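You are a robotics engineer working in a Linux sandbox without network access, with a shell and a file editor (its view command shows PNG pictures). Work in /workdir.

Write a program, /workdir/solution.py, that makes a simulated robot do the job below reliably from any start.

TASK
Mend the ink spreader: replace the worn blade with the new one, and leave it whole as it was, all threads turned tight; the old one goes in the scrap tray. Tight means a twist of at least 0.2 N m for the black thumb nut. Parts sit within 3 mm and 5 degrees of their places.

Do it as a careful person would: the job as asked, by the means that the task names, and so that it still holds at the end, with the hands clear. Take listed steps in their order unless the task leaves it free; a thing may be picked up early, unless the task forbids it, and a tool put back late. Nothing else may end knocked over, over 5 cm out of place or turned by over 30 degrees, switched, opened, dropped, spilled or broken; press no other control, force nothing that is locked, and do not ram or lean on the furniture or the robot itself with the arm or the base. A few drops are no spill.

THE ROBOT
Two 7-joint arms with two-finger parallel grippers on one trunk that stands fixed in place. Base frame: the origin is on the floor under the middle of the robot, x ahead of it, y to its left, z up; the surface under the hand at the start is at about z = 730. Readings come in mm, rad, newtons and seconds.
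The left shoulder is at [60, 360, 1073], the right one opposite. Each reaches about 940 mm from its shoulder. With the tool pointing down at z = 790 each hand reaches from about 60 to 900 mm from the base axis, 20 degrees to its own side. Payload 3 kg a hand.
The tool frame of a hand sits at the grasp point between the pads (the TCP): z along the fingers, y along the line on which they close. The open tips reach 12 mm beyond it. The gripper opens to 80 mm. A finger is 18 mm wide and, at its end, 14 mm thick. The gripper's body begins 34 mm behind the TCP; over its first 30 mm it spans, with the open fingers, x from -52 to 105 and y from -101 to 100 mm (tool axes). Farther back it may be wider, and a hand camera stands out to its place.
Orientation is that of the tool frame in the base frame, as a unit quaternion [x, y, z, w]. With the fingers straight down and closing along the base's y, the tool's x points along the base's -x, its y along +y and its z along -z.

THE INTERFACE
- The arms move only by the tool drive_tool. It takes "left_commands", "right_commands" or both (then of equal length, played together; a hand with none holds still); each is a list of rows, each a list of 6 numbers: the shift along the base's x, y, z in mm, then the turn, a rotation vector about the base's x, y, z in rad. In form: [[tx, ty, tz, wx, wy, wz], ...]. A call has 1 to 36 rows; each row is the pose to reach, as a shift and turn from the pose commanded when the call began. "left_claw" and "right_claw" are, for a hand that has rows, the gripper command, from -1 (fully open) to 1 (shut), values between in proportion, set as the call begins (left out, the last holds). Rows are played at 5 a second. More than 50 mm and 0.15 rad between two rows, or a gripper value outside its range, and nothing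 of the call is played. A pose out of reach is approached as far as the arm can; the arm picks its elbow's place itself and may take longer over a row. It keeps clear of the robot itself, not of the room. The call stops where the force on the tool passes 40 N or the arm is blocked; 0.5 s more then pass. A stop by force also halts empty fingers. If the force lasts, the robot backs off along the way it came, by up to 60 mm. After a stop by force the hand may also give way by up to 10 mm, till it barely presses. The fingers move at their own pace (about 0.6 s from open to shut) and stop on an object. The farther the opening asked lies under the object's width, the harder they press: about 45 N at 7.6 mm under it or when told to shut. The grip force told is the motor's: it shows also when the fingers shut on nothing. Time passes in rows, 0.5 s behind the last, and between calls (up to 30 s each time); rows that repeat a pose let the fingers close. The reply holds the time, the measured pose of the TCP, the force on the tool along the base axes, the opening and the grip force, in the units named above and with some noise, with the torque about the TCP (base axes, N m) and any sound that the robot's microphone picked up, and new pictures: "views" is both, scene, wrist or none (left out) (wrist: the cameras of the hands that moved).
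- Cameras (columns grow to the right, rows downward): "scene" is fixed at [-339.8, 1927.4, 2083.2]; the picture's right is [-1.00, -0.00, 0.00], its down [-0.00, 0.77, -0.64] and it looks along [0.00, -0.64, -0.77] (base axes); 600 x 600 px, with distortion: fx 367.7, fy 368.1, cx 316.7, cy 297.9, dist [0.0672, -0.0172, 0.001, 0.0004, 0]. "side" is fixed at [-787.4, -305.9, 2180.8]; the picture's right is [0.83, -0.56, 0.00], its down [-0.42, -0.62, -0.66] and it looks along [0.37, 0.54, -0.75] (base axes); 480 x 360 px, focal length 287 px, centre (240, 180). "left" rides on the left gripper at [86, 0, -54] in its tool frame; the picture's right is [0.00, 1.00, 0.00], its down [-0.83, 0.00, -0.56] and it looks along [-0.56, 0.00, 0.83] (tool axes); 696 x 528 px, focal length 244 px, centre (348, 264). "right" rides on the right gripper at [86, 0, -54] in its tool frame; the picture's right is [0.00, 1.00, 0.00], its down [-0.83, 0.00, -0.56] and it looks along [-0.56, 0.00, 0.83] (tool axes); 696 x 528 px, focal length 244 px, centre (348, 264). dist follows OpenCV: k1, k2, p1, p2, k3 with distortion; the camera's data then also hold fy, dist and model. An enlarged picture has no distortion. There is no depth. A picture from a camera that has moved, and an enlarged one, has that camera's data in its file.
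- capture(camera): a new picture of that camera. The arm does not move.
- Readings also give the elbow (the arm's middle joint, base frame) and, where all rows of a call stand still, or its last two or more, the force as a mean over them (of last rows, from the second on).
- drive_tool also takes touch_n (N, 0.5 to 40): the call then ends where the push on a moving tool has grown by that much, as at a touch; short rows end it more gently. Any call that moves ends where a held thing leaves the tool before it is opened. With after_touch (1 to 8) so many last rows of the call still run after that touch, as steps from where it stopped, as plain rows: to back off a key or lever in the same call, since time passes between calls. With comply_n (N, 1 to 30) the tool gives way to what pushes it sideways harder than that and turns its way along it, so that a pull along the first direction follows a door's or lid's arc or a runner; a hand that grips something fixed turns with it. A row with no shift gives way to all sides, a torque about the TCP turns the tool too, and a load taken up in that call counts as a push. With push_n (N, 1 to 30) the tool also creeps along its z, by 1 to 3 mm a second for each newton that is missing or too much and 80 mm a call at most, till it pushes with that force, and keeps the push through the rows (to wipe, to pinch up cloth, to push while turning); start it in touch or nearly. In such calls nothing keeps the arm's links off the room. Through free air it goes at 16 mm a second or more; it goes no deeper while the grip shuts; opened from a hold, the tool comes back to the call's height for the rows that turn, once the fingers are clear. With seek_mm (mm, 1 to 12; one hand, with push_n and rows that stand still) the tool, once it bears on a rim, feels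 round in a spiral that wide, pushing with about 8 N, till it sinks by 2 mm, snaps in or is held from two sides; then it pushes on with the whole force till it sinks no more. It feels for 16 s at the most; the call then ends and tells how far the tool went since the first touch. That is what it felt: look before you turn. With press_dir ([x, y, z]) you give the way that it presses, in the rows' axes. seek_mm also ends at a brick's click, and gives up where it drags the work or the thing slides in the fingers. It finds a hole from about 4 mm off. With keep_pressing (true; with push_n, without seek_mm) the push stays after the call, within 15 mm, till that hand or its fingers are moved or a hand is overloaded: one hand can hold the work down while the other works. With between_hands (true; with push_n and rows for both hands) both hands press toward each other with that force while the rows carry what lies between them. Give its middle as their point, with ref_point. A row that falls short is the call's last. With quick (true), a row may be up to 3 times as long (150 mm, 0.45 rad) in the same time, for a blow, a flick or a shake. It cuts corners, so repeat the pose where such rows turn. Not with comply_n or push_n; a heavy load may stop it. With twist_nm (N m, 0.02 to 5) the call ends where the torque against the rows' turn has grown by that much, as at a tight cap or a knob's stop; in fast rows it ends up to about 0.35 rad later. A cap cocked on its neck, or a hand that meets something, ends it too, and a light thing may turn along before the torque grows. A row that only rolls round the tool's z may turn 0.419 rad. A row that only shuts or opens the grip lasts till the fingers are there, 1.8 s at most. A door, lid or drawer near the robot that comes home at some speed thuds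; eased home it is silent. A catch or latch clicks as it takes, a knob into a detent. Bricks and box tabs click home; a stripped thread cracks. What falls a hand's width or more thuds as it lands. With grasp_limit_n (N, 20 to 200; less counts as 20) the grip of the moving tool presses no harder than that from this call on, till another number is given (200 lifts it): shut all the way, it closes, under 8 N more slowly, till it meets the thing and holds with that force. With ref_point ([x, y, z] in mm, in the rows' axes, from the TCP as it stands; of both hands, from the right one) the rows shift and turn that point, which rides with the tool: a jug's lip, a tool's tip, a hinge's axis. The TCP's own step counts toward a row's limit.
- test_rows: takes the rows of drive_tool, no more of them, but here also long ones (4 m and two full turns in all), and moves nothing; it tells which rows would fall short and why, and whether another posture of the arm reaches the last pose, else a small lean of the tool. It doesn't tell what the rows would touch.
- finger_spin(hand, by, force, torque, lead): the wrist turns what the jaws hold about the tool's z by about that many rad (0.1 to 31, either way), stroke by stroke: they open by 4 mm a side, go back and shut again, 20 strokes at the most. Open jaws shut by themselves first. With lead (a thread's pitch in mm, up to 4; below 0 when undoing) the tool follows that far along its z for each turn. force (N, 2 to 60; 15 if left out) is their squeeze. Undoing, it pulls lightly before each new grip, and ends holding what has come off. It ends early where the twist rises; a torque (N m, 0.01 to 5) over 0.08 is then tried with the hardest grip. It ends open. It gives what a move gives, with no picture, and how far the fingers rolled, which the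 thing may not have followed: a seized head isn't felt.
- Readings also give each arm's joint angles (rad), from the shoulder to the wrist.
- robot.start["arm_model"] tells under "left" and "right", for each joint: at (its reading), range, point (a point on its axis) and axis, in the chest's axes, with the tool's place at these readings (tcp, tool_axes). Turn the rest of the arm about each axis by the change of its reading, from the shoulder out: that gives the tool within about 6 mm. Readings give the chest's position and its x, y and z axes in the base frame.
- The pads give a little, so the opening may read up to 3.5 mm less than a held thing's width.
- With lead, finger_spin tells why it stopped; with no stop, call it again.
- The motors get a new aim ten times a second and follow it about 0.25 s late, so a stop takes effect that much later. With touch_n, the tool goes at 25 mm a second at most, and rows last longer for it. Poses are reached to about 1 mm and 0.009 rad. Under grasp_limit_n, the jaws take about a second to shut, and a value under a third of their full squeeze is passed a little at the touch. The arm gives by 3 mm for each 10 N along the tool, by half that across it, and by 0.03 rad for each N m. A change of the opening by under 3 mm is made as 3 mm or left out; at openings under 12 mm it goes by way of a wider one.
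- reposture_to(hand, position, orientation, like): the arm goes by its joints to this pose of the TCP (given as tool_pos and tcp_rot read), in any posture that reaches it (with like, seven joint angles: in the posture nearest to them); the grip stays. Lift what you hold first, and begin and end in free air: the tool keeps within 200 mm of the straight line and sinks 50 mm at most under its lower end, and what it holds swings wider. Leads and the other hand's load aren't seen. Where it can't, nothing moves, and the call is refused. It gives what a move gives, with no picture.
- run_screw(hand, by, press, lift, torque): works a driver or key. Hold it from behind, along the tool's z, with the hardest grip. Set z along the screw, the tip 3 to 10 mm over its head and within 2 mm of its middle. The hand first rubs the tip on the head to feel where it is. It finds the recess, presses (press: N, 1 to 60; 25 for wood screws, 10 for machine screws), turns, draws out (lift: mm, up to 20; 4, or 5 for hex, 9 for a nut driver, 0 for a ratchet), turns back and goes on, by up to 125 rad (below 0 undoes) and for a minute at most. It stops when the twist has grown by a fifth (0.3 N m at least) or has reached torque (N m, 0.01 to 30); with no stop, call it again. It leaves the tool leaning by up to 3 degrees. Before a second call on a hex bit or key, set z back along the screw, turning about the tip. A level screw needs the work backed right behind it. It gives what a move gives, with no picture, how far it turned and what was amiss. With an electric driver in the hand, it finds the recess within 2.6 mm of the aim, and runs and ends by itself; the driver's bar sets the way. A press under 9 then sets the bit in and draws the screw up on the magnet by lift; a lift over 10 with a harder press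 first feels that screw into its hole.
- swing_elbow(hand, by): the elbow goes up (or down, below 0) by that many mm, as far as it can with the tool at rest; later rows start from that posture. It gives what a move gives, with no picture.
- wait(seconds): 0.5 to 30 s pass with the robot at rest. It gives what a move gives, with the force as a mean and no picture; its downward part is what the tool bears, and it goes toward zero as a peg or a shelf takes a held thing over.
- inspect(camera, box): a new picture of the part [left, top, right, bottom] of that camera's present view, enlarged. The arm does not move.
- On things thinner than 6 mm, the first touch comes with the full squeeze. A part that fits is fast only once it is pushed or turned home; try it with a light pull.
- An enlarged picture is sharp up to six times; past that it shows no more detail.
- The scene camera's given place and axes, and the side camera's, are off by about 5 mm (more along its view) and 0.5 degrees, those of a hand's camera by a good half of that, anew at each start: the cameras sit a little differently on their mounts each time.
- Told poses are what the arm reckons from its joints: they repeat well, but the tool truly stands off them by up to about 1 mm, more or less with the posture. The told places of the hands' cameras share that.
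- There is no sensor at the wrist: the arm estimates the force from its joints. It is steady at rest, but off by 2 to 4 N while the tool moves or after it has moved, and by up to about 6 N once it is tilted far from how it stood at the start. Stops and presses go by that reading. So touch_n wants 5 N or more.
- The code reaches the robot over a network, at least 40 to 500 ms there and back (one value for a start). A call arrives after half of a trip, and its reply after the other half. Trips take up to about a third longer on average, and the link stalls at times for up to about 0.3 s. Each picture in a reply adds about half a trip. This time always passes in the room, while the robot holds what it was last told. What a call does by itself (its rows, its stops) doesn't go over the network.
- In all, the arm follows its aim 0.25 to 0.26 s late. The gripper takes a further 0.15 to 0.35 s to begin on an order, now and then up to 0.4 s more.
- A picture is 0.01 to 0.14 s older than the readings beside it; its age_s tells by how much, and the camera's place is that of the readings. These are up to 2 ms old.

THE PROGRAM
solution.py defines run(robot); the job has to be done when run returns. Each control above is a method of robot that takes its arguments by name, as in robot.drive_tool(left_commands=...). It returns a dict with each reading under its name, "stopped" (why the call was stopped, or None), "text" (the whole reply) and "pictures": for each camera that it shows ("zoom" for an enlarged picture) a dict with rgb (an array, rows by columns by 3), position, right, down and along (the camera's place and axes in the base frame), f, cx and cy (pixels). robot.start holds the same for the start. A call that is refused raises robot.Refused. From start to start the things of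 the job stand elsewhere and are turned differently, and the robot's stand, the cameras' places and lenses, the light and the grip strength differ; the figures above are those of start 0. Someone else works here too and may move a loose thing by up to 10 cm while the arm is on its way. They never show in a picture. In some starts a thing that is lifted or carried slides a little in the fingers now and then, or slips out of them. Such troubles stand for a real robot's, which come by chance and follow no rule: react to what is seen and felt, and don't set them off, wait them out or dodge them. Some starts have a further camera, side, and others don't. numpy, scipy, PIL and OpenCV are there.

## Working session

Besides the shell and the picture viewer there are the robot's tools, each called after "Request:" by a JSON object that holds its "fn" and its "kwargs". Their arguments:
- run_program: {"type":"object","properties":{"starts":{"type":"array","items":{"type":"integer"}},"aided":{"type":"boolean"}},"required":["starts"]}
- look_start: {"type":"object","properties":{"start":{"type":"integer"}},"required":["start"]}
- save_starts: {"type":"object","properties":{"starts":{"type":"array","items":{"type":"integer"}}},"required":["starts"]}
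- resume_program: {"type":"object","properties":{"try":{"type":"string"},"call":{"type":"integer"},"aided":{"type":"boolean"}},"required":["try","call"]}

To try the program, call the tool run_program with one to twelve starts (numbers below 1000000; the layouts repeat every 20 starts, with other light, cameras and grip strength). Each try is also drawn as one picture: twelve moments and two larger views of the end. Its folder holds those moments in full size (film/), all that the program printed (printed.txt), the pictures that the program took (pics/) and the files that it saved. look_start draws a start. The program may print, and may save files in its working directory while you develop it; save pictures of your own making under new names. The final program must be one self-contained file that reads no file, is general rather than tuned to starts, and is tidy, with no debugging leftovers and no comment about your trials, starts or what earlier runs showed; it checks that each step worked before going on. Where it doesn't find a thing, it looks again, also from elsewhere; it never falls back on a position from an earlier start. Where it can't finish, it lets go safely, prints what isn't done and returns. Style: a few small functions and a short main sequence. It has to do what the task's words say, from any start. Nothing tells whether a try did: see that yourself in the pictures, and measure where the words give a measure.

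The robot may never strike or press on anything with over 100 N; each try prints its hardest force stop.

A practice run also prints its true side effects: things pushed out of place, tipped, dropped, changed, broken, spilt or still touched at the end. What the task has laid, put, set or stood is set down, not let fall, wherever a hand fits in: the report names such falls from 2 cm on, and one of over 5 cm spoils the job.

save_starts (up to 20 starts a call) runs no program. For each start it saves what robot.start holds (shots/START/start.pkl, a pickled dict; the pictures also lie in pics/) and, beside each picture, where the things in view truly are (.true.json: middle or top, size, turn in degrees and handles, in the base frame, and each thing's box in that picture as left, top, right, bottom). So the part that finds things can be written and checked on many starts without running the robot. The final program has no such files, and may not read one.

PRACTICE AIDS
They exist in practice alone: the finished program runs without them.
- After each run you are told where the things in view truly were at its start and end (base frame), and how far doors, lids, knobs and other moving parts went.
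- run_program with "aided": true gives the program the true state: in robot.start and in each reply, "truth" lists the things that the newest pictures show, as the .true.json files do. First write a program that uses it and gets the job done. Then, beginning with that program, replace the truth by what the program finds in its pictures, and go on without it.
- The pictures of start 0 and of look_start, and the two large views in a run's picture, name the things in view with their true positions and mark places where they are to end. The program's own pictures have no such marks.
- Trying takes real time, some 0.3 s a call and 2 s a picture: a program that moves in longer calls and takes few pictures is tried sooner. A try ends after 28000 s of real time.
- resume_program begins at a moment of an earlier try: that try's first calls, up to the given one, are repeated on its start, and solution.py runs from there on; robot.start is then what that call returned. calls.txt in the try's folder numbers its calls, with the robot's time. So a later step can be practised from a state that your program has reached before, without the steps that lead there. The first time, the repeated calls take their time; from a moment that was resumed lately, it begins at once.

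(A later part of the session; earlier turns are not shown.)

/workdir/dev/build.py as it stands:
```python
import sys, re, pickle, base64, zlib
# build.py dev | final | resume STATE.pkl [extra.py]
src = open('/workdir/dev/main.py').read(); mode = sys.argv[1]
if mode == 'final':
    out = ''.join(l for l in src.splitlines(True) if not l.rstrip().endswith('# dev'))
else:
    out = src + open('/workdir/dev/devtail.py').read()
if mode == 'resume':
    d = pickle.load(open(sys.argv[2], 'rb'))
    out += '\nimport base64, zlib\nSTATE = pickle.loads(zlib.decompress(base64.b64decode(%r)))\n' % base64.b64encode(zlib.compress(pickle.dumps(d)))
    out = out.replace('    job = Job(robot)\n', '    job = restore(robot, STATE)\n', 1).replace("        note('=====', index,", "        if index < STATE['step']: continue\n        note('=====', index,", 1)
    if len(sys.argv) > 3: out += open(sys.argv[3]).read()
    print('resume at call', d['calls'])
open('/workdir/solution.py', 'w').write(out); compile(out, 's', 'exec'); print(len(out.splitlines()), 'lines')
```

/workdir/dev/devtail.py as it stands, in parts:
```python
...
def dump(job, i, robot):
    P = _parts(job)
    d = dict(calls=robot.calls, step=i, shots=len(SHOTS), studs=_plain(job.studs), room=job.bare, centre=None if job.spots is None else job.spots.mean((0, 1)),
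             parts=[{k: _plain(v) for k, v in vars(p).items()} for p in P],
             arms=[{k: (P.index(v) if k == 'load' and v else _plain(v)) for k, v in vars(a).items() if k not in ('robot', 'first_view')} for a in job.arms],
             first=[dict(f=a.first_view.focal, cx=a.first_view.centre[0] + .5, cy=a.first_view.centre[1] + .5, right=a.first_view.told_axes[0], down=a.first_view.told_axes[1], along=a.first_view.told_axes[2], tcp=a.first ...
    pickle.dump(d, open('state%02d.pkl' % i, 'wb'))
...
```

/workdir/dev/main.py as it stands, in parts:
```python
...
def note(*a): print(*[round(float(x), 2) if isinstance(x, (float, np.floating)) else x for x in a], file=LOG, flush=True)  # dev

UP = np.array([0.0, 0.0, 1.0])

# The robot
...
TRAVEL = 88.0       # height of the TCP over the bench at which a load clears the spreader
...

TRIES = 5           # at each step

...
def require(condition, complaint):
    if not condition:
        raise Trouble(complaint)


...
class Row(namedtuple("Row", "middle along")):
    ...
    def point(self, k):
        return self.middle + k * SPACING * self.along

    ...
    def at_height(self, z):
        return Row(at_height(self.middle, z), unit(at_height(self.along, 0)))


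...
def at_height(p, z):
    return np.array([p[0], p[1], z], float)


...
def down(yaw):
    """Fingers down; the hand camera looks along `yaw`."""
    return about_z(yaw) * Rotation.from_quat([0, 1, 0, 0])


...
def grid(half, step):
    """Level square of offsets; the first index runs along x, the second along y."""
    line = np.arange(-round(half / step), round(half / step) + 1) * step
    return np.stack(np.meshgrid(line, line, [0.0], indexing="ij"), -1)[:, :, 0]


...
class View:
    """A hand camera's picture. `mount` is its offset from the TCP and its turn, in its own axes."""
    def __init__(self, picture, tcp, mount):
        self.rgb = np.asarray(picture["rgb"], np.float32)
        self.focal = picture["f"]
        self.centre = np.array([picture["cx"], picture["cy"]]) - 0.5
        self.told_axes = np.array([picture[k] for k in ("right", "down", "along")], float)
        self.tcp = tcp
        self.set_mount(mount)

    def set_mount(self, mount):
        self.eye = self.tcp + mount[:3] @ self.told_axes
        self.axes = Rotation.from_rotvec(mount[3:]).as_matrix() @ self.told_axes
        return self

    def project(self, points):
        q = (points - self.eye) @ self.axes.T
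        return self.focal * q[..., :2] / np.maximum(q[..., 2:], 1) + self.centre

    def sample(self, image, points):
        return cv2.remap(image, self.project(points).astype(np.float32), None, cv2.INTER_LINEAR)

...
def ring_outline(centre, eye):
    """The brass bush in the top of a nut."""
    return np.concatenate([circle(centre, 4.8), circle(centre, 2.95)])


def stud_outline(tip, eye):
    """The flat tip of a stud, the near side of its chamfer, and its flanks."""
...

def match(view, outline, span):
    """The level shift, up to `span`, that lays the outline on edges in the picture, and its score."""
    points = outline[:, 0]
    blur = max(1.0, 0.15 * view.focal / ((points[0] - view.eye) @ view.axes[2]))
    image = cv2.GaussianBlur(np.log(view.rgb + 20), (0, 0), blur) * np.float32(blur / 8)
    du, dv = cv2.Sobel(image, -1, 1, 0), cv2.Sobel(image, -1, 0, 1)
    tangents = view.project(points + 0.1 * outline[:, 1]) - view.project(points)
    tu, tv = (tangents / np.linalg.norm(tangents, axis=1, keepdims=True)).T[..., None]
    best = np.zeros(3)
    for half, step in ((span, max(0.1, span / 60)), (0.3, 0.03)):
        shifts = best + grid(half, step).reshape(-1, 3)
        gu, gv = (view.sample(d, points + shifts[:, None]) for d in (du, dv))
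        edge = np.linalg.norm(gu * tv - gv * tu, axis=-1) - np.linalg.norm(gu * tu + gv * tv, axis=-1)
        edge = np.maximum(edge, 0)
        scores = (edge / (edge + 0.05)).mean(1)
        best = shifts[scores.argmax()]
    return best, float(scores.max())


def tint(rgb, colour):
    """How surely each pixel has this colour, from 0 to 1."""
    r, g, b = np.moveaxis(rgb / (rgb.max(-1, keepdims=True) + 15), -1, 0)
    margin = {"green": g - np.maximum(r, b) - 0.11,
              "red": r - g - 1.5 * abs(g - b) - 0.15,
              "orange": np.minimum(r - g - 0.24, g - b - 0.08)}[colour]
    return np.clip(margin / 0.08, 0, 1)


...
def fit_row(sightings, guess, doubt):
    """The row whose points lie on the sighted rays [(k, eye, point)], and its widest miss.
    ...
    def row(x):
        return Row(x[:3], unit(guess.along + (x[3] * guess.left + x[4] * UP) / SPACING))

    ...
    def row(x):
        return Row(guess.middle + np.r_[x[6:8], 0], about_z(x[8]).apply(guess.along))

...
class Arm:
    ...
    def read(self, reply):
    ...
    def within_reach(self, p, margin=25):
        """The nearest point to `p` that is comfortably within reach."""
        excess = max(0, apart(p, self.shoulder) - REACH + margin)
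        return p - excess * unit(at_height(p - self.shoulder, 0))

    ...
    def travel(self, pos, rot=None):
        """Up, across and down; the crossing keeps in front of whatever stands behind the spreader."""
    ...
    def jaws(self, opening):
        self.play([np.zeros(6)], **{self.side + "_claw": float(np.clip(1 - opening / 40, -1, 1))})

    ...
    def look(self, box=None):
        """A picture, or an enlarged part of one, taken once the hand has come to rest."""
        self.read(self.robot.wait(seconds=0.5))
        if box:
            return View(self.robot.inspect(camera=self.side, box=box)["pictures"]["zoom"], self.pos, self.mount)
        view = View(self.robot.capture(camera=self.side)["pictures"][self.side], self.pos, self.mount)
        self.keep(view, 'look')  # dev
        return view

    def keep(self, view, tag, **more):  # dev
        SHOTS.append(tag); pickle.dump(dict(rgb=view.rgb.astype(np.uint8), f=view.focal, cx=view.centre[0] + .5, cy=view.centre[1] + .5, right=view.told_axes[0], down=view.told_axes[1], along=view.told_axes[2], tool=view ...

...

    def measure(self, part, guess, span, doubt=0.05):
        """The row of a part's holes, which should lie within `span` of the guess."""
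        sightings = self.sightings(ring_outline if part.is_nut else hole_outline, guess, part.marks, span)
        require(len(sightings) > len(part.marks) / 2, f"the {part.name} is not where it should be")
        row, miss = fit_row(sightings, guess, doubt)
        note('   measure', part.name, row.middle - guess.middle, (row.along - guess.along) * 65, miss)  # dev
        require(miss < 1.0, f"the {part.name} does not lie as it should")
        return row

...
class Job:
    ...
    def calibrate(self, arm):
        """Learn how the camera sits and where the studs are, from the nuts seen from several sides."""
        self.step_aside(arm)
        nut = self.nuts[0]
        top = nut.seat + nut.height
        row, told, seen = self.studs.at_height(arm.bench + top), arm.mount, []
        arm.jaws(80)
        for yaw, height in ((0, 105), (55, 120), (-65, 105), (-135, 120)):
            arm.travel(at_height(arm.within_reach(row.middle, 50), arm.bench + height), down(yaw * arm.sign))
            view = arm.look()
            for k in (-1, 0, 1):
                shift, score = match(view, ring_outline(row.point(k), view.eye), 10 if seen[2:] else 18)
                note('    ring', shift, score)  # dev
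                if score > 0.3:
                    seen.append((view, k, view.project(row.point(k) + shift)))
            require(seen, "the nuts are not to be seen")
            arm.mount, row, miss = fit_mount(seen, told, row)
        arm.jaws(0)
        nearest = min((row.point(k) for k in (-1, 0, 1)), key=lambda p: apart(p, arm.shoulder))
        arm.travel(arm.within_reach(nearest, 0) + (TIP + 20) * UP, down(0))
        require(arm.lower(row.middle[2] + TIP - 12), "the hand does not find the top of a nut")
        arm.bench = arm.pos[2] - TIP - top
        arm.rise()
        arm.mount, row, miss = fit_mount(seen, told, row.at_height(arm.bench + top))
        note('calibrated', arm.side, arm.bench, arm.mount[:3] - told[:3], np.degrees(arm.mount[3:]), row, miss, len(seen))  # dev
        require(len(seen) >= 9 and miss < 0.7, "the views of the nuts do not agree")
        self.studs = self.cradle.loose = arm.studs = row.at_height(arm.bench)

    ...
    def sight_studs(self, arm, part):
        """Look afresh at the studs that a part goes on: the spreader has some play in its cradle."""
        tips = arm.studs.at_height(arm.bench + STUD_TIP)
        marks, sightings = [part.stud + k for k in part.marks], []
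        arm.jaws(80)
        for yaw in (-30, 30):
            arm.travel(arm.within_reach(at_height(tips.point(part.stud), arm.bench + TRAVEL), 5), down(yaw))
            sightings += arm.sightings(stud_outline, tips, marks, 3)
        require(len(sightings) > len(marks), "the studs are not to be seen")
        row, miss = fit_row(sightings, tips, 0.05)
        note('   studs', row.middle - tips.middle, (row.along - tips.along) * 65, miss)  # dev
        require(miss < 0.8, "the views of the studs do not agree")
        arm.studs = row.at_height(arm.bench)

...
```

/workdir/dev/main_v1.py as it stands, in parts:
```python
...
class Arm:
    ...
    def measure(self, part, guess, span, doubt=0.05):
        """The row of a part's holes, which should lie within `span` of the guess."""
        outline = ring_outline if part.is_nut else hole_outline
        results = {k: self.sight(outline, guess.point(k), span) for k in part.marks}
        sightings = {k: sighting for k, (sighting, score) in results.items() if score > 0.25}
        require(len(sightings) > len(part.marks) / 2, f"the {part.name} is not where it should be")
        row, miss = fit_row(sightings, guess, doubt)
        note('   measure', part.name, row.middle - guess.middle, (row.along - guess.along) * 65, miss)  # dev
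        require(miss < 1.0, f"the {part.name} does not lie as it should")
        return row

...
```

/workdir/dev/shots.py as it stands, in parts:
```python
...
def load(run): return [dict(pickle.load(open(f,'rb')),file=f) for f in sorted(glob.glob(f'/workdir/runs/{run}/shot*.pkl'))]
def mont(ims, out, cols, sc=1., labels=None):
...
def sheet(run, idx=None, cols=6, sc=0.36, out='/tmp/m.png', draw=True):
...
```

```bash
cd /workdir; cut -c1-200 runs/016_start7/log.txt; cd dev; python3 -c "
import shots,glob
S=shots.load('016_start7'); idx=[int(s['file'][-7:-4]) for s in S if s['tag'].startswith('stud')]
shots.sheet('016_start7', idx[:8], 4, 0.45)"
```

```text
===== 11 screwing nut 3 on calls 483
   nut 68 [589.4  98.  745.5] 0.27
    sight 69 stud_outline [680.39 105.34 779.3 ] [-0.11 -0.16] 0.41
    sight 70 stud_outline [680.39 105.34 779.3 ] [-0.1 -0.4] 0.45
   studs [-0.05 -0.28 -0.02] [ 0.   -0.   -0.02] 0.08
    sight 71 ring_outline [589.4  98.  745.5] [-0.38 -1.17] 0.81
   measure thumb nut [-0.38 -1.17  0.  ] [0. 0. 0.] 0.0
    settle 7 [-0.22  0.17 -0.1 ] [-0.11  0.23  0.23]
  at grip l t 892.8 [588.6  96.9 745.5] yaw -0.3 w 41.9 0.1 F [-0.5  0.2  3. ] Tz 0.09 q [0.4 0.1 2.  0.5]  
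    sight 72 ring_outline [589.02  96.83 745.5 ] [-0.27  0.1 ] 0.85
   measure thumb nut [-0.27  0.1   0.  ] [0. 0. 0.] 0.0
  lifted l t 898.6 [588.5  97.3 775.8] yaw -0.2 w 26.6 45.2 F [-1.2  0.  -1.2] Tz -0.17 q [0.4 0.1 2.  0.5]  
    sight 73 ring_outline [680.86 105.23 810.3 ] [0.4 0.1] 0.81
   measure thumb nut [0.4 0.1 0. ] [0. 0. 0.] 0.0
    settle 5 [ 0.02 -0.02  0.2 ] [ 0.05 -0.07 -0.17]
   grasp [-0.45 -0.16  0.3 ]
   nut bottom over tip [ 0.22  0.28 -0.9 ]
  stroke 5.20 l t 916.9 [680.6 105.  793.4] yaw -125.4 w 26.6 44.9 F [-1.3  0.3  2.9] Tz -0.05 q [-0.   0.5  1.7 -1.5]  
  stroke 4.75 l t 927.4 [680.7 105.3 793.2] yaw -124.8 w 25.9 44.9 F [1.4 0.4 3.9] Tz -0.01 q [-0.   0.5  1.7 -1.5]  
  stroke 4.31 l t 937.7 [680.1 105.2 792.5] yaw -124.8 w 26.2 45.0 F [ 0.2 -1.4  3.2] Tz -0.09 q [-0.   0.5  1.7 -1.5]  
    sight 74 ring_outline [680.35 105.05 792.37] [-0.1   0.13] 0.84
   measure thumb nut [-0.1   0.13  0.  ] [0. 0. 0.] 0.0
    settle 0 [0.05 0.22 0.  ] [-0.22 -0.07 -0.02]
  stroke 3.87 l t 954.4 [680.6 105.2 790.8] yaw -125.0 w 26.6 44.8 F [-2.1 -0.3  1. ] Tz -0.11 q [-0.   0.5  1.7 -1.5]  
  stroke 3.42 l t 961.0 [680.3 105.5 791. ] yaw -125.2 w 26.2 44.7 F [ 1.7 -0.4  0.8] Tz -0.09 q [-0.   0.4  1.7 -1.5]  
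  stroke 2.98 l t 967.7 [680.4 105.1 790.8] yaw -125.3 w 26.2 45.4 F [-0.7 -0.4  0.6] Tz 0.01 q [-0.   0.4  1.7 -1.5]  
  stroke 2.53 l t 974.4 [680.1 104.8 790.8] yaw -124.8 w 26.6 44.9 F [0.5 0.3 0.4] Tz 0.05 q [-0.   0.5  1.7 -1.5]  
  stroke 2.09 l t 981.2 [680.5 105.4 790.4] yaw -125.3 w 25.9 44.5 F [-0.6 -0.1  0.3] Tz -0.11 q [-0.   0.5  1.7 -1.5]  
  stroke 1.64 l t 988.1 [680.3 104.8 790.7] yaw -124.8 w 26.2 44.7 F [ 2.1 -1.7  0.6] Tz 0.14 q [-0.   0.5  1.7 -1.5]  
  stroke 1.20 l t 994.6 [679.8 104.6 790.8] yaw -125.2 w 26.6 44.7 F [-3.2  0.8  1.8] Tz -0.1 q [-0.   0.5  1.7 -1.5]  
  stroke 0.75 l t 1001.8 [680.3 104.9 790.3] yaw -125.2 w 25.9 44.9 F [ 1.4 -0.9 -0.4] Tz -0.03 q [-0.   0.5  1.7 -1.5]  
  stroke 0.31 l t 1013.0 [681.1 105.3 791. ] yaw -121.6 w 25.9 45.3 F [-1.7  1.   0.5] Tz -0.22 q [-0.   0.4  1.7 -1.5] stopped in row 27 (left hand): the torque grew by the amount asked 
  stroke 0.00 l t 1026.9 [681.8 105.3 790.7] yaw -24.0 w 26.2 45.2 F [-1.5 -0.1  1.7] Tz 0.33 q [0.3 0.1 1.7 0.1]  
  stroke 0.00 l t 1031.8 [681.5 105.5 791.1] yaw 33.8 w 26.6 45.4 F [ 0.7 -1.6  0.6] Tz -0.29 q [ 0.5 -0.1  1.7  0.9] stopped in row 3 (left hand): the torque grew by the amount asked 
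    sight 75 ring_outline [680.35 105.05 788.5 ] [1.07 0.2 ] 0.83
   measure thumb nut [1.07 0.2  0.  ] [0. 0. 0.] 0.0
===== 12 screwing nut 2 on calls 592
   nut 76 [563.9  43.9 745.5] 0.26
    sight 77 stud_outline [680.4   40.05 779.3 ] [-2.5   1.34] 0.46
    sight 78 stud_outline [680.4   40.05 779.3 ] [-2.2  -2.73] 0.43
   studs [-1.61 -0.74 -0.34] [0. 0. 0.] 1.47
TROUBLE the views of the studs do not agree
   nut 80 [563.9  42.9 745.5] 0.26
    sight 81 stud_outline [680.4   40.05 779.3 ] [1.09 0.31] 0.43
    sight 82 stud_outline [680.4   40.05 779.3 ] [-2.2  -2.74] 0.44
   studs [-0.01 -0.89 -0.25] [0. 0. 0.] 1.53
TROUBLE the views of the studs do not agree
   nut 84 [563.9  42.9 745.5] 0.26
    sight 85 stud_outline [680.4   40.05 779.3 ] [-2.63  1.73] 0.45
    sight 86 stud_outline [680.4   40.05 779.3 ] [-2.4  -2.57] 0.44
   studs [-1.73 -0.44 -0.36] [0. 0. 0.] 1.54
TROUBLE the views of the studs do not agree
   nut 88 [563.9  42.9 745.5] 0.26
    sight 89 stud_outline [680.4   40.05 779.3 ] [-2.73  1.37] 0.45
    sight 90 stud_outline [680.4   40.05 779.3 ] [-2.26 -2.97] 0.45
   studs [-1.7  -0.85 -0.36] [0. 0. 0.] 1.58
TROUBLE the views of the studs do not agree
   nut 92 [563.9  42.9 745.5] 0.26
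    sight 93 stud_outline [680.4   40.05 779.3 ] [-2.66  1.43] 0.46
    sight 94 stud_outline [680.4   40.05 779.3 ] [-2.57 -2.83] 0.43
   studs [-1.84 -0.72 -0.35] [0. 0. 0.] 1.53
TROUBLE the views of the studs do not agreeTraceback (most recent call last):
  File "<string>", line 4, in <module>
    shots.sheet('016_start7', idx[:8], 4, 0.45)
    ~~~~~~~~~~~^^^^^^^^^^^^^^^^^^^^^^^^^^^^^^^^
  File "/workdir/dev/shots.py", line 15, in sheet
    import os; cwd=os.getcwd(); os.chdir('/tmp'); import main as M; os.chdir(cwd)
                                                  ^^^^^^^^^^^^^^^^
ModuleNotFoundError: No module named 'main'
```

View /tmp/m.png

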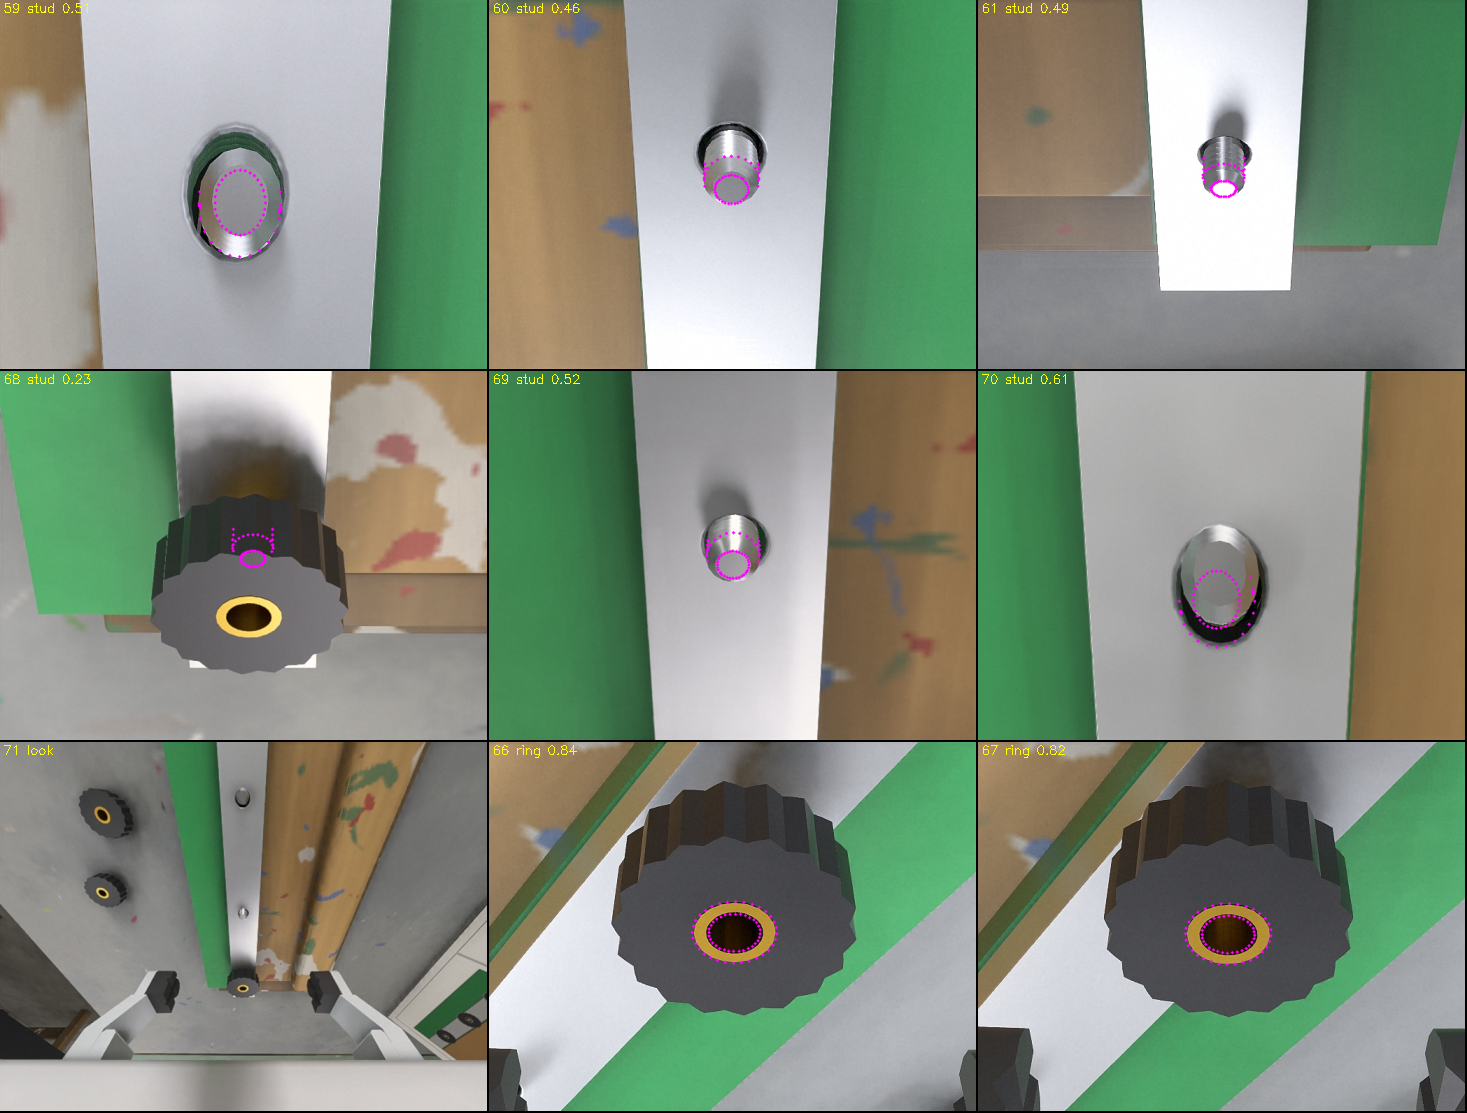

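```bash
cd /workdir/dev; sed -i '1s/.*/import pickle, glob, cv2, numpy as np, sys; sys.path.insert(0, "\/workdir\/dev")/' shots.py; python3 -c "
import shots,glob
S=shots.load('016_start7'); idx=[int(s['file'][-7:-4]) for s in S if s['tag'].startswith('stud')]
shots.sheet('016_start7', idx[:6], 3, 0.6)"
```

```text
(no output)
```

View /tmp/m.png

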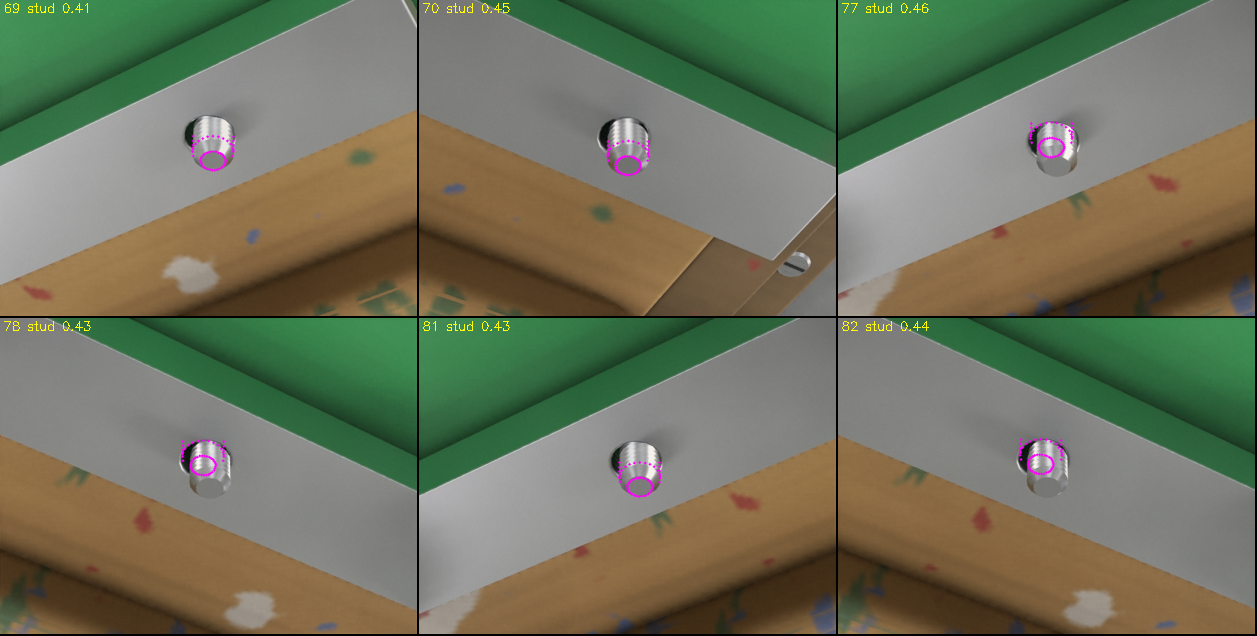

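```bash
cd /workdir; python3 - <<'EOF'
p='dev/main.py'; s=open(p).read()
def rep(a,b,n=1):
    global s
    assert s.count(a)>=1, a
    s=s.replace(a,b) if n==0 else s.replace(a,b,n)
a=s.index('def match(view, outline, span):'); b=s.index('def tint(')
s=s[:a]+'''def edge_score(view, outline):
    """A function that tells how well the outline, shifted about, lies on edges in the picture."""
    points = outline[:, 0]
    blur = max(1.0, 0.15 * view.focal / ((points[0] - view.eye) @ view.axes[2]))
    image = cv2.GaussianBlur(np.log(view.rgb + 20), (0, 0), blur) * np.float32(blur / 8)
    du, dv = cv2.Sobel(image, -1, 1, 0), cv2.Sobel(image, -1, 0, 1)
    tangents = view.project(points + 0.1 * outline[:, 1]) - view.project(points)
    tu, tv = (tangents / np.linalg.norm(tangents, axis=1, keepdims=True)).T[..., None]

    def score(shifts):
        gu, gv = (view.sample(d, points + shifts[:, None]) for d in (du, dv))
        edge = np.linalg.norm(gu * tv - gv * tu, axis=-1) - np.linalg.norm(gu * tu + gv * tv, axis=-1)
        edge = np.maximum(edge, 0)
        return (edge / (edge + 0.05)).mean(1)

    return score


def match(views, outline, guess, span):
    """The point, level with the guess and within `span` of it, at which all views show the outline; and its score."""
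    scorers = [edge_score(view, outline(guess, view.eye)) for view in views]
    best = np.zeros(3)
    for half, step in ((span, max(0.1, span / 60)), (0.3, 0.03)):
        shifts = best + grid(half, step).reshape(-1, 3)
        scores = np.mean([score(shifts) for score in scorers], axis=0)
        best = shifts[scores.argmax()]
    for view in views: keep(view, outline.__name__, guess=guess, span=span, shift=best, score=scores.max())  # dev
    note('    match', len(SHOTS), outline.__name__, guess, best[:2], scores.max(), [round(float(f(best[None])[0]), 2) for f in scorers] if views[1:] else '')  # dev
    return guess + best, float(scores.max())


'''+s[b:]
a=s.index('    def keep(self, view'); b=s.index('    def measure(self, part')
s=s[:a]+'''    def look_closely(self, point, span):
        """An enlarged picture of a small feature that lies within `span` of a point."""
        corners = point + grid(span + 6, span + 6).reshape(-1, 3)
        first = self.first_view.set_mount(self.mount)
        pixels = first.project(first.tcp + (self.first_rot * self.rot.inv()).apply(corners - self.pos))
        full = np.array(first.rgb.shape[1::-1], float)
        size = full * np.clip((np.ptp(pixels, axis=0) / full).max(), 1 / 6, 1)
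        corner = np.clip((pixels.min(0) + pixels.max(0) - size) / 2, 0, full - size)
        return self.look([int(v) for v in np.r_[corner, corner + size]])

    def sight(self, outline, guess, span):
        """Find a small feature near `guess`: the eye, a point on the ray to it, and the score."""
        view = self.look_closely(guess, span)
        return view.eye, *match([view], outline, guess, span)

'''+s[b:]
rep('''        sightings = self.sightings(ring_outline if part.is_nut else hole_outline, guess, part.marks, span)
''','''        outline = ring_outline if part.is_nut else hole_outline
        found = [(k, *self.sight(outline, guess.point(k), span)) for k in part.marks]
        sightings = [(k, eye, point) for k, eye, point, score in found if score > SURE]
''')
rep("        self.keep(view, 'look')  # dev\n","        keep(view, 'look')  # dev\n")
rep('''        self.tcp = tcp
        self.set_mount(mount)
''','''        self.tcp = tcp
        self.set_mount(mount)
''')
rep('''    def set_mount(self, mount):
''','''    def set_mount(self, mount):
        self.mount = mount  # dev
''')
rep('''
UP = np.array''','''def keep(view, tag, **more): SHOTS.append(tag); pickle.dump(dict(rgb=view.rgb.astype(np.uint8), f=view.focal, cx=view.centre[0] + .5, cy=view.centre[1] + .5, right=view.told_axes[0], down=view.told_axes[1], along=view.told_axes[2], tool=view.tcp, mount=view.mount, tag=tag, **more), open('shot%03d.pkl' % len(SHOTS), 'wb'))  # dev

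UP = np.array''')
rep('''                shift, score = match(view, ring_outline(row.point(k), view.eye), 10 if seen[2:] else 18)
                note('    ring', shift, score)  # dev
                if score > 0.3:
                    seen.append((view, k, view.project(row.point(k) + shift)))
''','''                point, score = match([view], ring_outline, row.point(k), 10 if seen[2:] else 18)
                if score > SURE:
                    seen.append((view, k, view.project(point)))
''')
a=s.index('        marks, sightings = [part.stud'); b=s.index("        row, miss = fit_row(sightings, tips, 0.05)")
s=s[:a]+'''        views = {part.stud + k: [] for k in part.marks}
        arm.jaws(80)
        for yaw in (-50, 0, 50):
            arm.travel(arm.within_reach(at_height(tips.point(part.stud), arm.bench + TRAVEL), 5), down(yaw))
            for k in views:
                views[k].append(arm.look_closely(tips.point(k), 3))
        found = [(k, *match(views[k], stud_outline, tips.point(k), 3)) for k in views]
        sightings = [(k, point + UP, point) for k, point, score in found if score > SURE]
        require(len(sightings) > len(views) / 2, "the studs are not to be seen")
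'''+s[b:]
rep('''TRIES = 5 ''','''SURE = 0.28         # the least score at which an outline counts as seen
TRIES = 5 ''')
open(p,'w').write(s)
EOF
cat > dev/t7.py <<'EOF'
import sys, os; sys.path.insert(0,'/workdir/dev'); os.chdir('/tmp')
import shots, main as M, numpy as np, cv2
S={int(s['file'][-7:-4]):s for s in shots.load(sys.argv[1])}
ims=[]
for grp in eval(sys.argv[2]):
    g=S[grp[0]]['guess']; sh=M.grid(3,0.1); maps=[]
    for i in grp:
        v=M.View(S[i],S[i]['tool'],S[i]['mount']); maps.append(M.edge_score(v,M.stud_outline(g,v.eye))(sh.reshape(-1,3)).reshape(61,61))
    m=np.mean(maps,0); i=np.unravel_index(m.argmax(),m.shape); far=np.linalg.norm(sh-sh[i],axis=-1)>1.0
    print(grp, sh[i][:2], m.max().round(2), 'second', m[far].max().round(2), [x[i].round(2) for x in maps])
    ims+= [np.uint8(np.clip(x*500,0,255)) for x in maps+[m]]
shots.mont(ims,'/tmp/m.png',len(grp)+1,3)
EOF
python3 dev/t7.py 016_start7 "[(69,70),(77,78),(81,82),(85,86),(89,90)]"
```

```text
(69, 70) [ 0.  -0.3] 0.39 second 0.26 [np.float64(0.36), np.float64(0.42)]
(77, 78) [1.  0.3] 0.42 second 0.31 [np.float64(0.42), np.float64(0.42)]
(81, 82) [1.1 0.3] 0.42 second 0.29 [np.float64(0.43), np.float64(0.42)]
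(85, 86) [0.9 0.6] 0.42 second 0.3 [np.float64(0.44), np.float64(0.41)]
(89, 90) [1.  0.2] 0.4 second 0.3 [np.float64(0.41), np.float64(0.38)]
```

```bash
cd /workdir; python3 dev/build.py dev; python3 -m pyflakes solution.py 2>&1 | head
```

```text
967 lines
python3.13: No module named pyflakes
```

Request:
{"fn": "run_program", "kwargs": {"starts": [1,12,13,17]}}

```text
start 1: the program ran to its end; ended at 1306 s after 800 calls; force stops 0; side effects: none; picture: runs/017_start1/film.png
truly, at the start (base frame, mm): new blade middle [628.0, -243.0, 734.0], turned -79.0 degrees; long clamp bar middle [731.0, -60.0, 768.0], turned -90.0 degrees; black thumb nut middle [731.0, 5.0, 780.0], turned -90.0 degrees; black thumb nut middle [731.0, -60.0, 780.0], turned -90.0 degrees; black thumb nut middle [731.0, -125.0, 780.0], turned -90.0 degrees; worn blade middle [718.0, -60.0, 758.0], turned -90.0 degrees; blade scrap top [698.0, 202.0, 734.0], turned -74.0 degrees; scrap tray middle [698.0, 202.0, 742.0], turned -74.0 degrees; drop block middle [700.0, 390.0, 742.0], turned -100.0 degrees; squeegee handle middle [765.0, -60.0, 760.0], turned -90.0 degrees; red lock middle [595.0, 440.0, 740.0], turned -75.0 degrees; letter t block middle [805.0, 395.0, 742.0], turned 80.0 degrees; letter r block middle [595.0, 550.0, 742.0], turned -165.0 degrees
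truly, at the end (base frame, mm): new blade middle [718.0, -59.0, 758.0], turned -89.0 degrees; long clamp bar middle [731.0, -59.0, 768.0], turned -89.0 degrees; black thumb nut middle [730.0, 5.0, 780.0], turned -85.0 degrees; black thumb nut middle [731.0, -60.0, 780.0], turned -92.0 degrees; black thumb nut middle [732.0, -125.0, 780.0], turned -85.0 degrees; worn blade middle [697.0, 202.0, 738.0], turned 17.0 degrees; blade scrap top [698.0, 202.0, 734.0], turned -74.0 degrees; red lock middle [595.0, 440.0, 740.0], turned -75.0 degrees; letter r block middle [595.0, 550.0, 742.0], turned -165.0 degrees; drop block middle [700.0, 390.0, 742.0], turned -100.0 degrees; letter n block middle [590.0, 670.0, 742.0], turned -82.0 degrees; red thumb nut middle [630.0, -635.0, 737.0], turned -90.0 degrees
The blade is replaced and the three nuts are tight.

start 12: the program ran to its end; ended at 1233 s after 781 calls; force stops 0; side effects: none; picture: runs/017_start12/film.png
truly, at the start (base frame, mm): new blade middle [442.0, -76.0, 734.0], turned 93.0 degrees; long clamp bar middle [581.0, 40.0, 768.0], turned -90.0 degrees; black thumb nut middle [581.0, 105.0, 780.0], turned -90.0 degrees; black thumb nut middle [581.0, 40.0, 780.0], turned -90.0 degrees; black thumb nut middle [581.0, -25.0, 780.0], turned -90.0 degrees; worn blade middle [568.0, 40.0, 758.0], turned -90.0 degrees; blade scrap top [531.0, 244.0, 734.0], turned -70.0 degrees; scrap tray middle [531.0, 244.0, 742.0], turned -70.0 degrees; squeegee handle middle [615.0, 40.0, 760.0], turned -90.0 degrees; drop block middle [550.0, 490.0, 742.0], turned -100.0 degrees; letter t block middle [655.0, 495.0, 742.0], turned 80.0 degrees; red lock middle [445.0, 540.0, 740.0],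 turned -75.0 degrees; squeegee leaflet middle [853.0, 85.0, 863.0], turned -86.0 degrees
truly, at the end (base frame, mm): new blade middle [568.0, 40.0, 758.0], turned -90.0 degrees; long clamp bar middle [581.0, 40.0, 768.0], turned -91.0 degrees; black thumb nut middle [581.0, 105.0, 780.0], turned -93.0 degrees; black thumb nut middle [581.0, 40.0, 780.0], turned -86.0 degrees; black thumb nut middle [581.0, -25.0, 780.0], turned -90.0 degrees; worn blade middle [529.0, 243.0, 738.0], turned 20.0 degrees; blade scrap top [531.0, 244.0, 734.0], turned -70.0 degrees; red lock middle [445.0, 540.0, 740.0], turned -75.0 degrees; red thumb nut middle [480.0, -535.0, 737.0], turned -90.0 degrees; drop block middle [550.0, 490.0, 742.0], turned -100.0 degrees; red thumb nut middle [545.0, -535.0, 737.0], turned -90.0 degrees; corner guide middle [495.0, -610.0, 738.0], turned 4.0 degrees; scrap tray middle [531.0, 244.0, 742.0], turned -70.0 degrees; letter r block middle [445.0, 650.0, 742.0], turned -165.0 degrees; corner guide middle [577.0, -610.0, 738.0], turned -85.0 degrees; letter t block middle [655.0, 495.0, 742.0], turned 80.0 degrees
The blade is replaced and the three nuts are tight.

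start 13: the program ran to its end; ended at 1442 s after 821 calls; force stops 0; side effects: none; picture: runs/017_start13/film.png
truly, at the start (base frame, mm): new blade middle [565.0, -302.0, 734.0], turned 82.0 degrees; long clamp bar middle [581.0, -60.0, 768.0], turned -90.0 degrees; black thumb nut middle [581.0, 5.0, 780.0], turned -90.0 degrees; black thumb nut middle [581.0, -60.0, 780.0], turned -90.0 degrees; black thumb nut middle [581.0, -125.0, 780.0], turned -90.0 degrees; worn blade middle [568.0, -60.0, 758.0], turned -90.0 degrees; blade scrap top [570.0, 204.0, 734.0], turned -98.0 degrees; scrap tray middle [570.0, 204.0, 742.0], turned -98.0 degrees; squeegee handle middle [615.0, -60.0, 760.0], turned -90.0 degrees; drop block middle [550.0, 390.0, 742.0], turned -100.0 degrees; letter t block middle [655.0, 395.0, 742.0], turned 80.0 degrees; squeegee leaflet middle [864.0, -15.0, 863.0], turned -78.0 degrees
truly, at the end (base frame, mm): new blade middle [568.0, -60.0, 758.0], turned -90.0 degrees; long clamp bar middle [581.0, -60.0, 768.0], turned -90.0 degrees; black thumb nut middle [581.0, 5.0, 780.0], turned -88.0 degrees; black thumb nut middle [581.0, -60.0, 780.0], turned -100.0 degrees; black thumb nut middle [581.0, -125.0, 780.0], turned -86.0 degrees; worn blade middle [570.0, 204.0, 738.0], turned -8.0 degrees; blade scrap top [570.0, 204.0, 734.0], turned -98.0 degrees; red lock middle [445.0, 440.0, 740.0], turned -75.0 degrees; letter r block middle [445.0, 550.0, 742.0], turned -165.0 degrees; drop block middle [550.0, 390.0, 742.0], turned -100.0 degrees; red thumb nut middle [480.0, -635.0, 737.0], turned -90.0 degrees; letter n block middle [440.0, 670.0, 742.0], turned -82.0 degrees; letter t block middle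 [655.0, 395.0, 742.0], turned 80.0 degrees; red thumb nut middle [545.0, -635.0, 737.0], turned -90.0 degrees; scrap tray middle [570.0, 204.0, 742.0], turned -98.0 degrees; corner guide middle [495.0, -710.0, 738.0], turned 4.0 degrees
retry: fit_strip the new blade is not where it should be
The blade is replaced and the three nuts are tight.

start 17: the program ran to its end; ended at 1330 s after 797 calls; force stops 0; side effects: none; picture: runs/017_start17/film.png
truly, at the start (base frame, mm): new blade middle [586.0, -224.0, 734.0], turned 174.0 degrees; long clamp bar middle [631.0, -60.0, 768.0], turned -90.0 degrees; black thumb nut middle [631.0, 5.0, 780.0], turned -90.0 degrees; black thumb nut middle [631.0, -60.0, 780.0], turned -90.0 degrees; black thumb nut middle [631.0, -125.0, 780.0], turned -90.0 degrees; worn blade middle [618.0, -60.0, 758.0], turned -90.0 degrees; blade scrap top [565.0, 141.0, 734.0], turned -89.0 degrees; scrap tray middle [565.0, 141.0, 742.0], turned -89.0 degrees; squeegee handle middle [665.0, -60.0, 760.0], turned -90.0 degrees; drop block middle [600.0, 390.0, 742.0], turned -100.0 degrees; red thumb nut middle [595.0, -635.0, 737.0], turned -90.0 degrees; red thumb nut middle [530.0, -635.0, 737.0], turned -90.0 degrees; letter t block middle [705.0, 395.0, 742.0], turned 80.0 degrees; red lock middle [495.0, 440.0, 740.0], turned -75.0 degrees; short clamp bar middle [730.0, -635.0, 735.0], turned 1.0 degrees; squeegee leaflet middle [847.0, -131.0, 863.0], turned -87.0 degrees
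truly, at the end (base frame, mm): new blade middle [618.0, -59.0, 758.0], turned -90.0 degrees; long clamp bar middle [631.0, -59.0, 768.0], turned -90.0 degrees; black thumb nut middle [631.0, 5.0, 780.0], turned -89.0 degrees; black thumb nut middle [631.0, -60.0, 780.0], turned -91.0 degrees; black thumb nut middle [631.0, -125.0, 780.0], turned -87.0 degrees; worn blade middle [563.0, 140.0, 738.0], turned 1.0 degrees; blade scrap top [565.0, 141.0, 734.0], turned -89.0 degrees; red lock middle [495.0, 440.0, 740.0], turned -75.0 degrees; letter r block middle [495.0, 550.0, 742.0], turned -165.0 degrees; drop block middle [600.0, 390.0, 742.0], turned -100.0 degrees; red thumb nut middle [530.0, -635.0, 737.0], turned -90.0 degrees; letter n block middle [490.0, 670.0, 742.0], turned -82.0 degrees; red thumb nut middle [595.0, -635.0, 737.0], turned -90.0 degrees; letter t block middle [705.0, 395.0, 742.0], turned 80.0 degrees; scrap tray middle [565.0, 141.0, 742.0], turned -89.0 degrees; corner guide middle [545.0, -710.0, 738.0], turned 4.0 degrees
The blade is replaced and the three nuts are tight.
```

View /workdir/runs/017_start1/film.png

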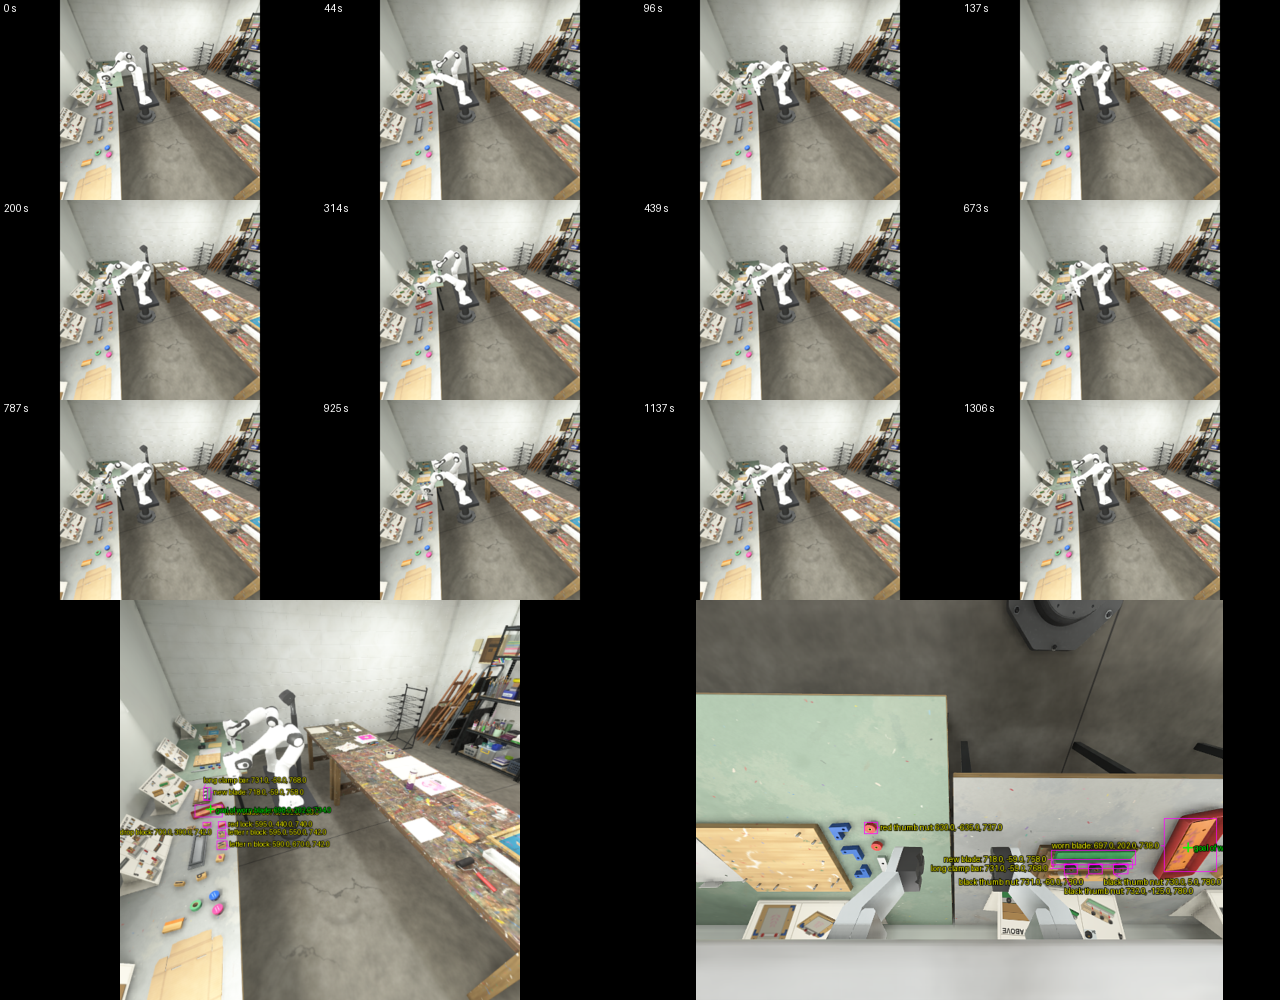

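```bash
cd /workdir; cp dev/main.py dev/main_v2.py; cat > dev/sum.py <<'EOF'
import sys, re, glob, numpy as np
for d in sorted(sum((glob.glob('/workdir/runs/%s*' % a) for a in sys.argv[1:]), [])):
    try: L = open(d + '/log.txt').read().splitlines()
    except FileNotFoundError: print(d, 'no log'); continue
    print('##', d.split('/')[-1])
    sc = {}
    for l in L:
        m = re.match(r'\s+match \d+ (\w+) \[.*?\] \[(.*?)\] ([\d.]+)', l)
        if m: sc.setdefault(m[1][:4], []).append(float(m[3]))
    print('  scores', {k: [float(x) for x in sorted(v)[:5]] for k, v in sc.items()})
    print('  grip', np.median([float(re.search(r' w \S+ (\S+)', l)[1]) for l in L if l.startswith('  stroke')] or [0]),
          'calib', [l.split()[-2:] for l in L if l.startswith('calibrated')],
          'studs miss', [l.split()[-1] for l in L if l.startswith('   studs')],
          'max measure miss', max([float(l.split()[-1]) for l in L if l.startswith('   measure')] or [0]))
    print('  spins', sum(l.startswith('  spin') for l in L), 'slow strokes', [int(float(re.search(r'yaw (\S+)', l)[1])) for l in L if l.startswith('  stroke') and 'torque grew' in l])
    for l in L:
        if l.startswith(('TROUBLE', '   STOP', '   seat error', '   nut bottom', 'Traceback')): print('  ', l[:170].strip())
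EOF
python3 dev/sum.py 017
```

```text
## 017_start1
  scores {'ring': [0.76, 0.77, 0.79, 0.8, 0.83], 'hole': [0.04, 0.15, 0.65, 0.71, 0.72], 'stud': [0.38, 0.39, 0.42, 0.44, 0.44]}
  grip 36.95 calib [['0.22', '12'], ['0.14', '12']] studs miss ['0.07', '0.09', '0.0', '0.0', '0.0'] max measure miss 0.16
  spins 6 slow strokes [-34, 106, -113, 20, 113, 102, 123]
   seat error [-0.06  0.4  -0.35]
   seat error [ 0.34  0.42 -0.41]
   nut bottom over tip [ 0.45  0.48 -1.  ]
   nut bottom over tip [-0.12  0.23 -1.01]
   nut bottom over tip [ 0.63  0.2  -1.  ]
## 017_start12
  scores {'ring': [0.8, 0.8, 0.8, 0.8, 0.8], 'hole': [0.06, 0.26, 0.59, 0.68, 0.69], 'stud': [0.38, 0.41, 0.45, 0.46, 0.48]}
  grip 47.0 calib [['0.19', '12'], ['0.2', '12']] studs miss ['0.1', '0.07', '0.0', '0.0', '0.0'] max measure miss 0.17
  spins 6 slow strokes [-27, 120, -112, 33, 26, 16, 16]
   seat error [ 0.37 -0.68  0.3 ]
   seat error [ 0.15  0.14 -0.16]
   nut bottom over tip [-0.12  0.13 -1.1 ]
   nut bottom over tip [ 0.27 -0.02 -1.2 ]
   nut bottom over tip [-0.23  0.09 -1.1 ]
## 017_start13
  scores {'ring': [0.77, 0.78, 0.8, 0.81, 0.81], 'hole': [0.04, 0.04, 0.04, 0.05, 0.05], 'stud': [0.41, 0.41, 0.42, 0.45, 0.45]}
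  grip 35.0 calib [['0.1', '12'], ['0.21', '12']] studs miss ['0.14', '0.07', '0.08', '0.0', '0.0', '0.0'] max measure miss 0.22
  spins 6 slow strokes [-30, 107, -123, 15, -20, 123]
   TROUBLE the new blade is not where it should be
   seat error [0.59 0.17 0.2 ]
   seat error [ 0.1   0.19 -0.23]
   nut bottom over tip [ 0.1  -0.57 -1.1 ]
   nut bottom over tip [-0.09 -0.01 -0.9 ]
   nut bottom over tip [ 0.08 -0.08 -0.9 ]
## 017_start17
  scores {'ring': [0.74, 0.77, 0.78, 0.81, 0.82], 'hole': [0.03, 0.25, 0.54, 0.7, 0.71], 'stud': [0.4, 0.44, 0.45, 0.46, 0.46]}
  grip 46.0 calib [['0.15', '12'], ['0.18', '12']] studs miss ['0.13', '0.14', '0.0', '0.0', '0.0'] max measure miss 0.45
  spins 6 slow strokes [114, 104, 104, -105, 12, -8, 119]
   seat error [-0.12  0.29  0.4 ]
   seat error [0.43 0.28 0.24]
   nut bottom over tip [-0.24 -0.11 -0.9 ]
   nut bottom over tip [ 0.04 -0.1  -1.2 ]
   nut bottom over tip [ 0.47 -0.1  -0.8 ]
```

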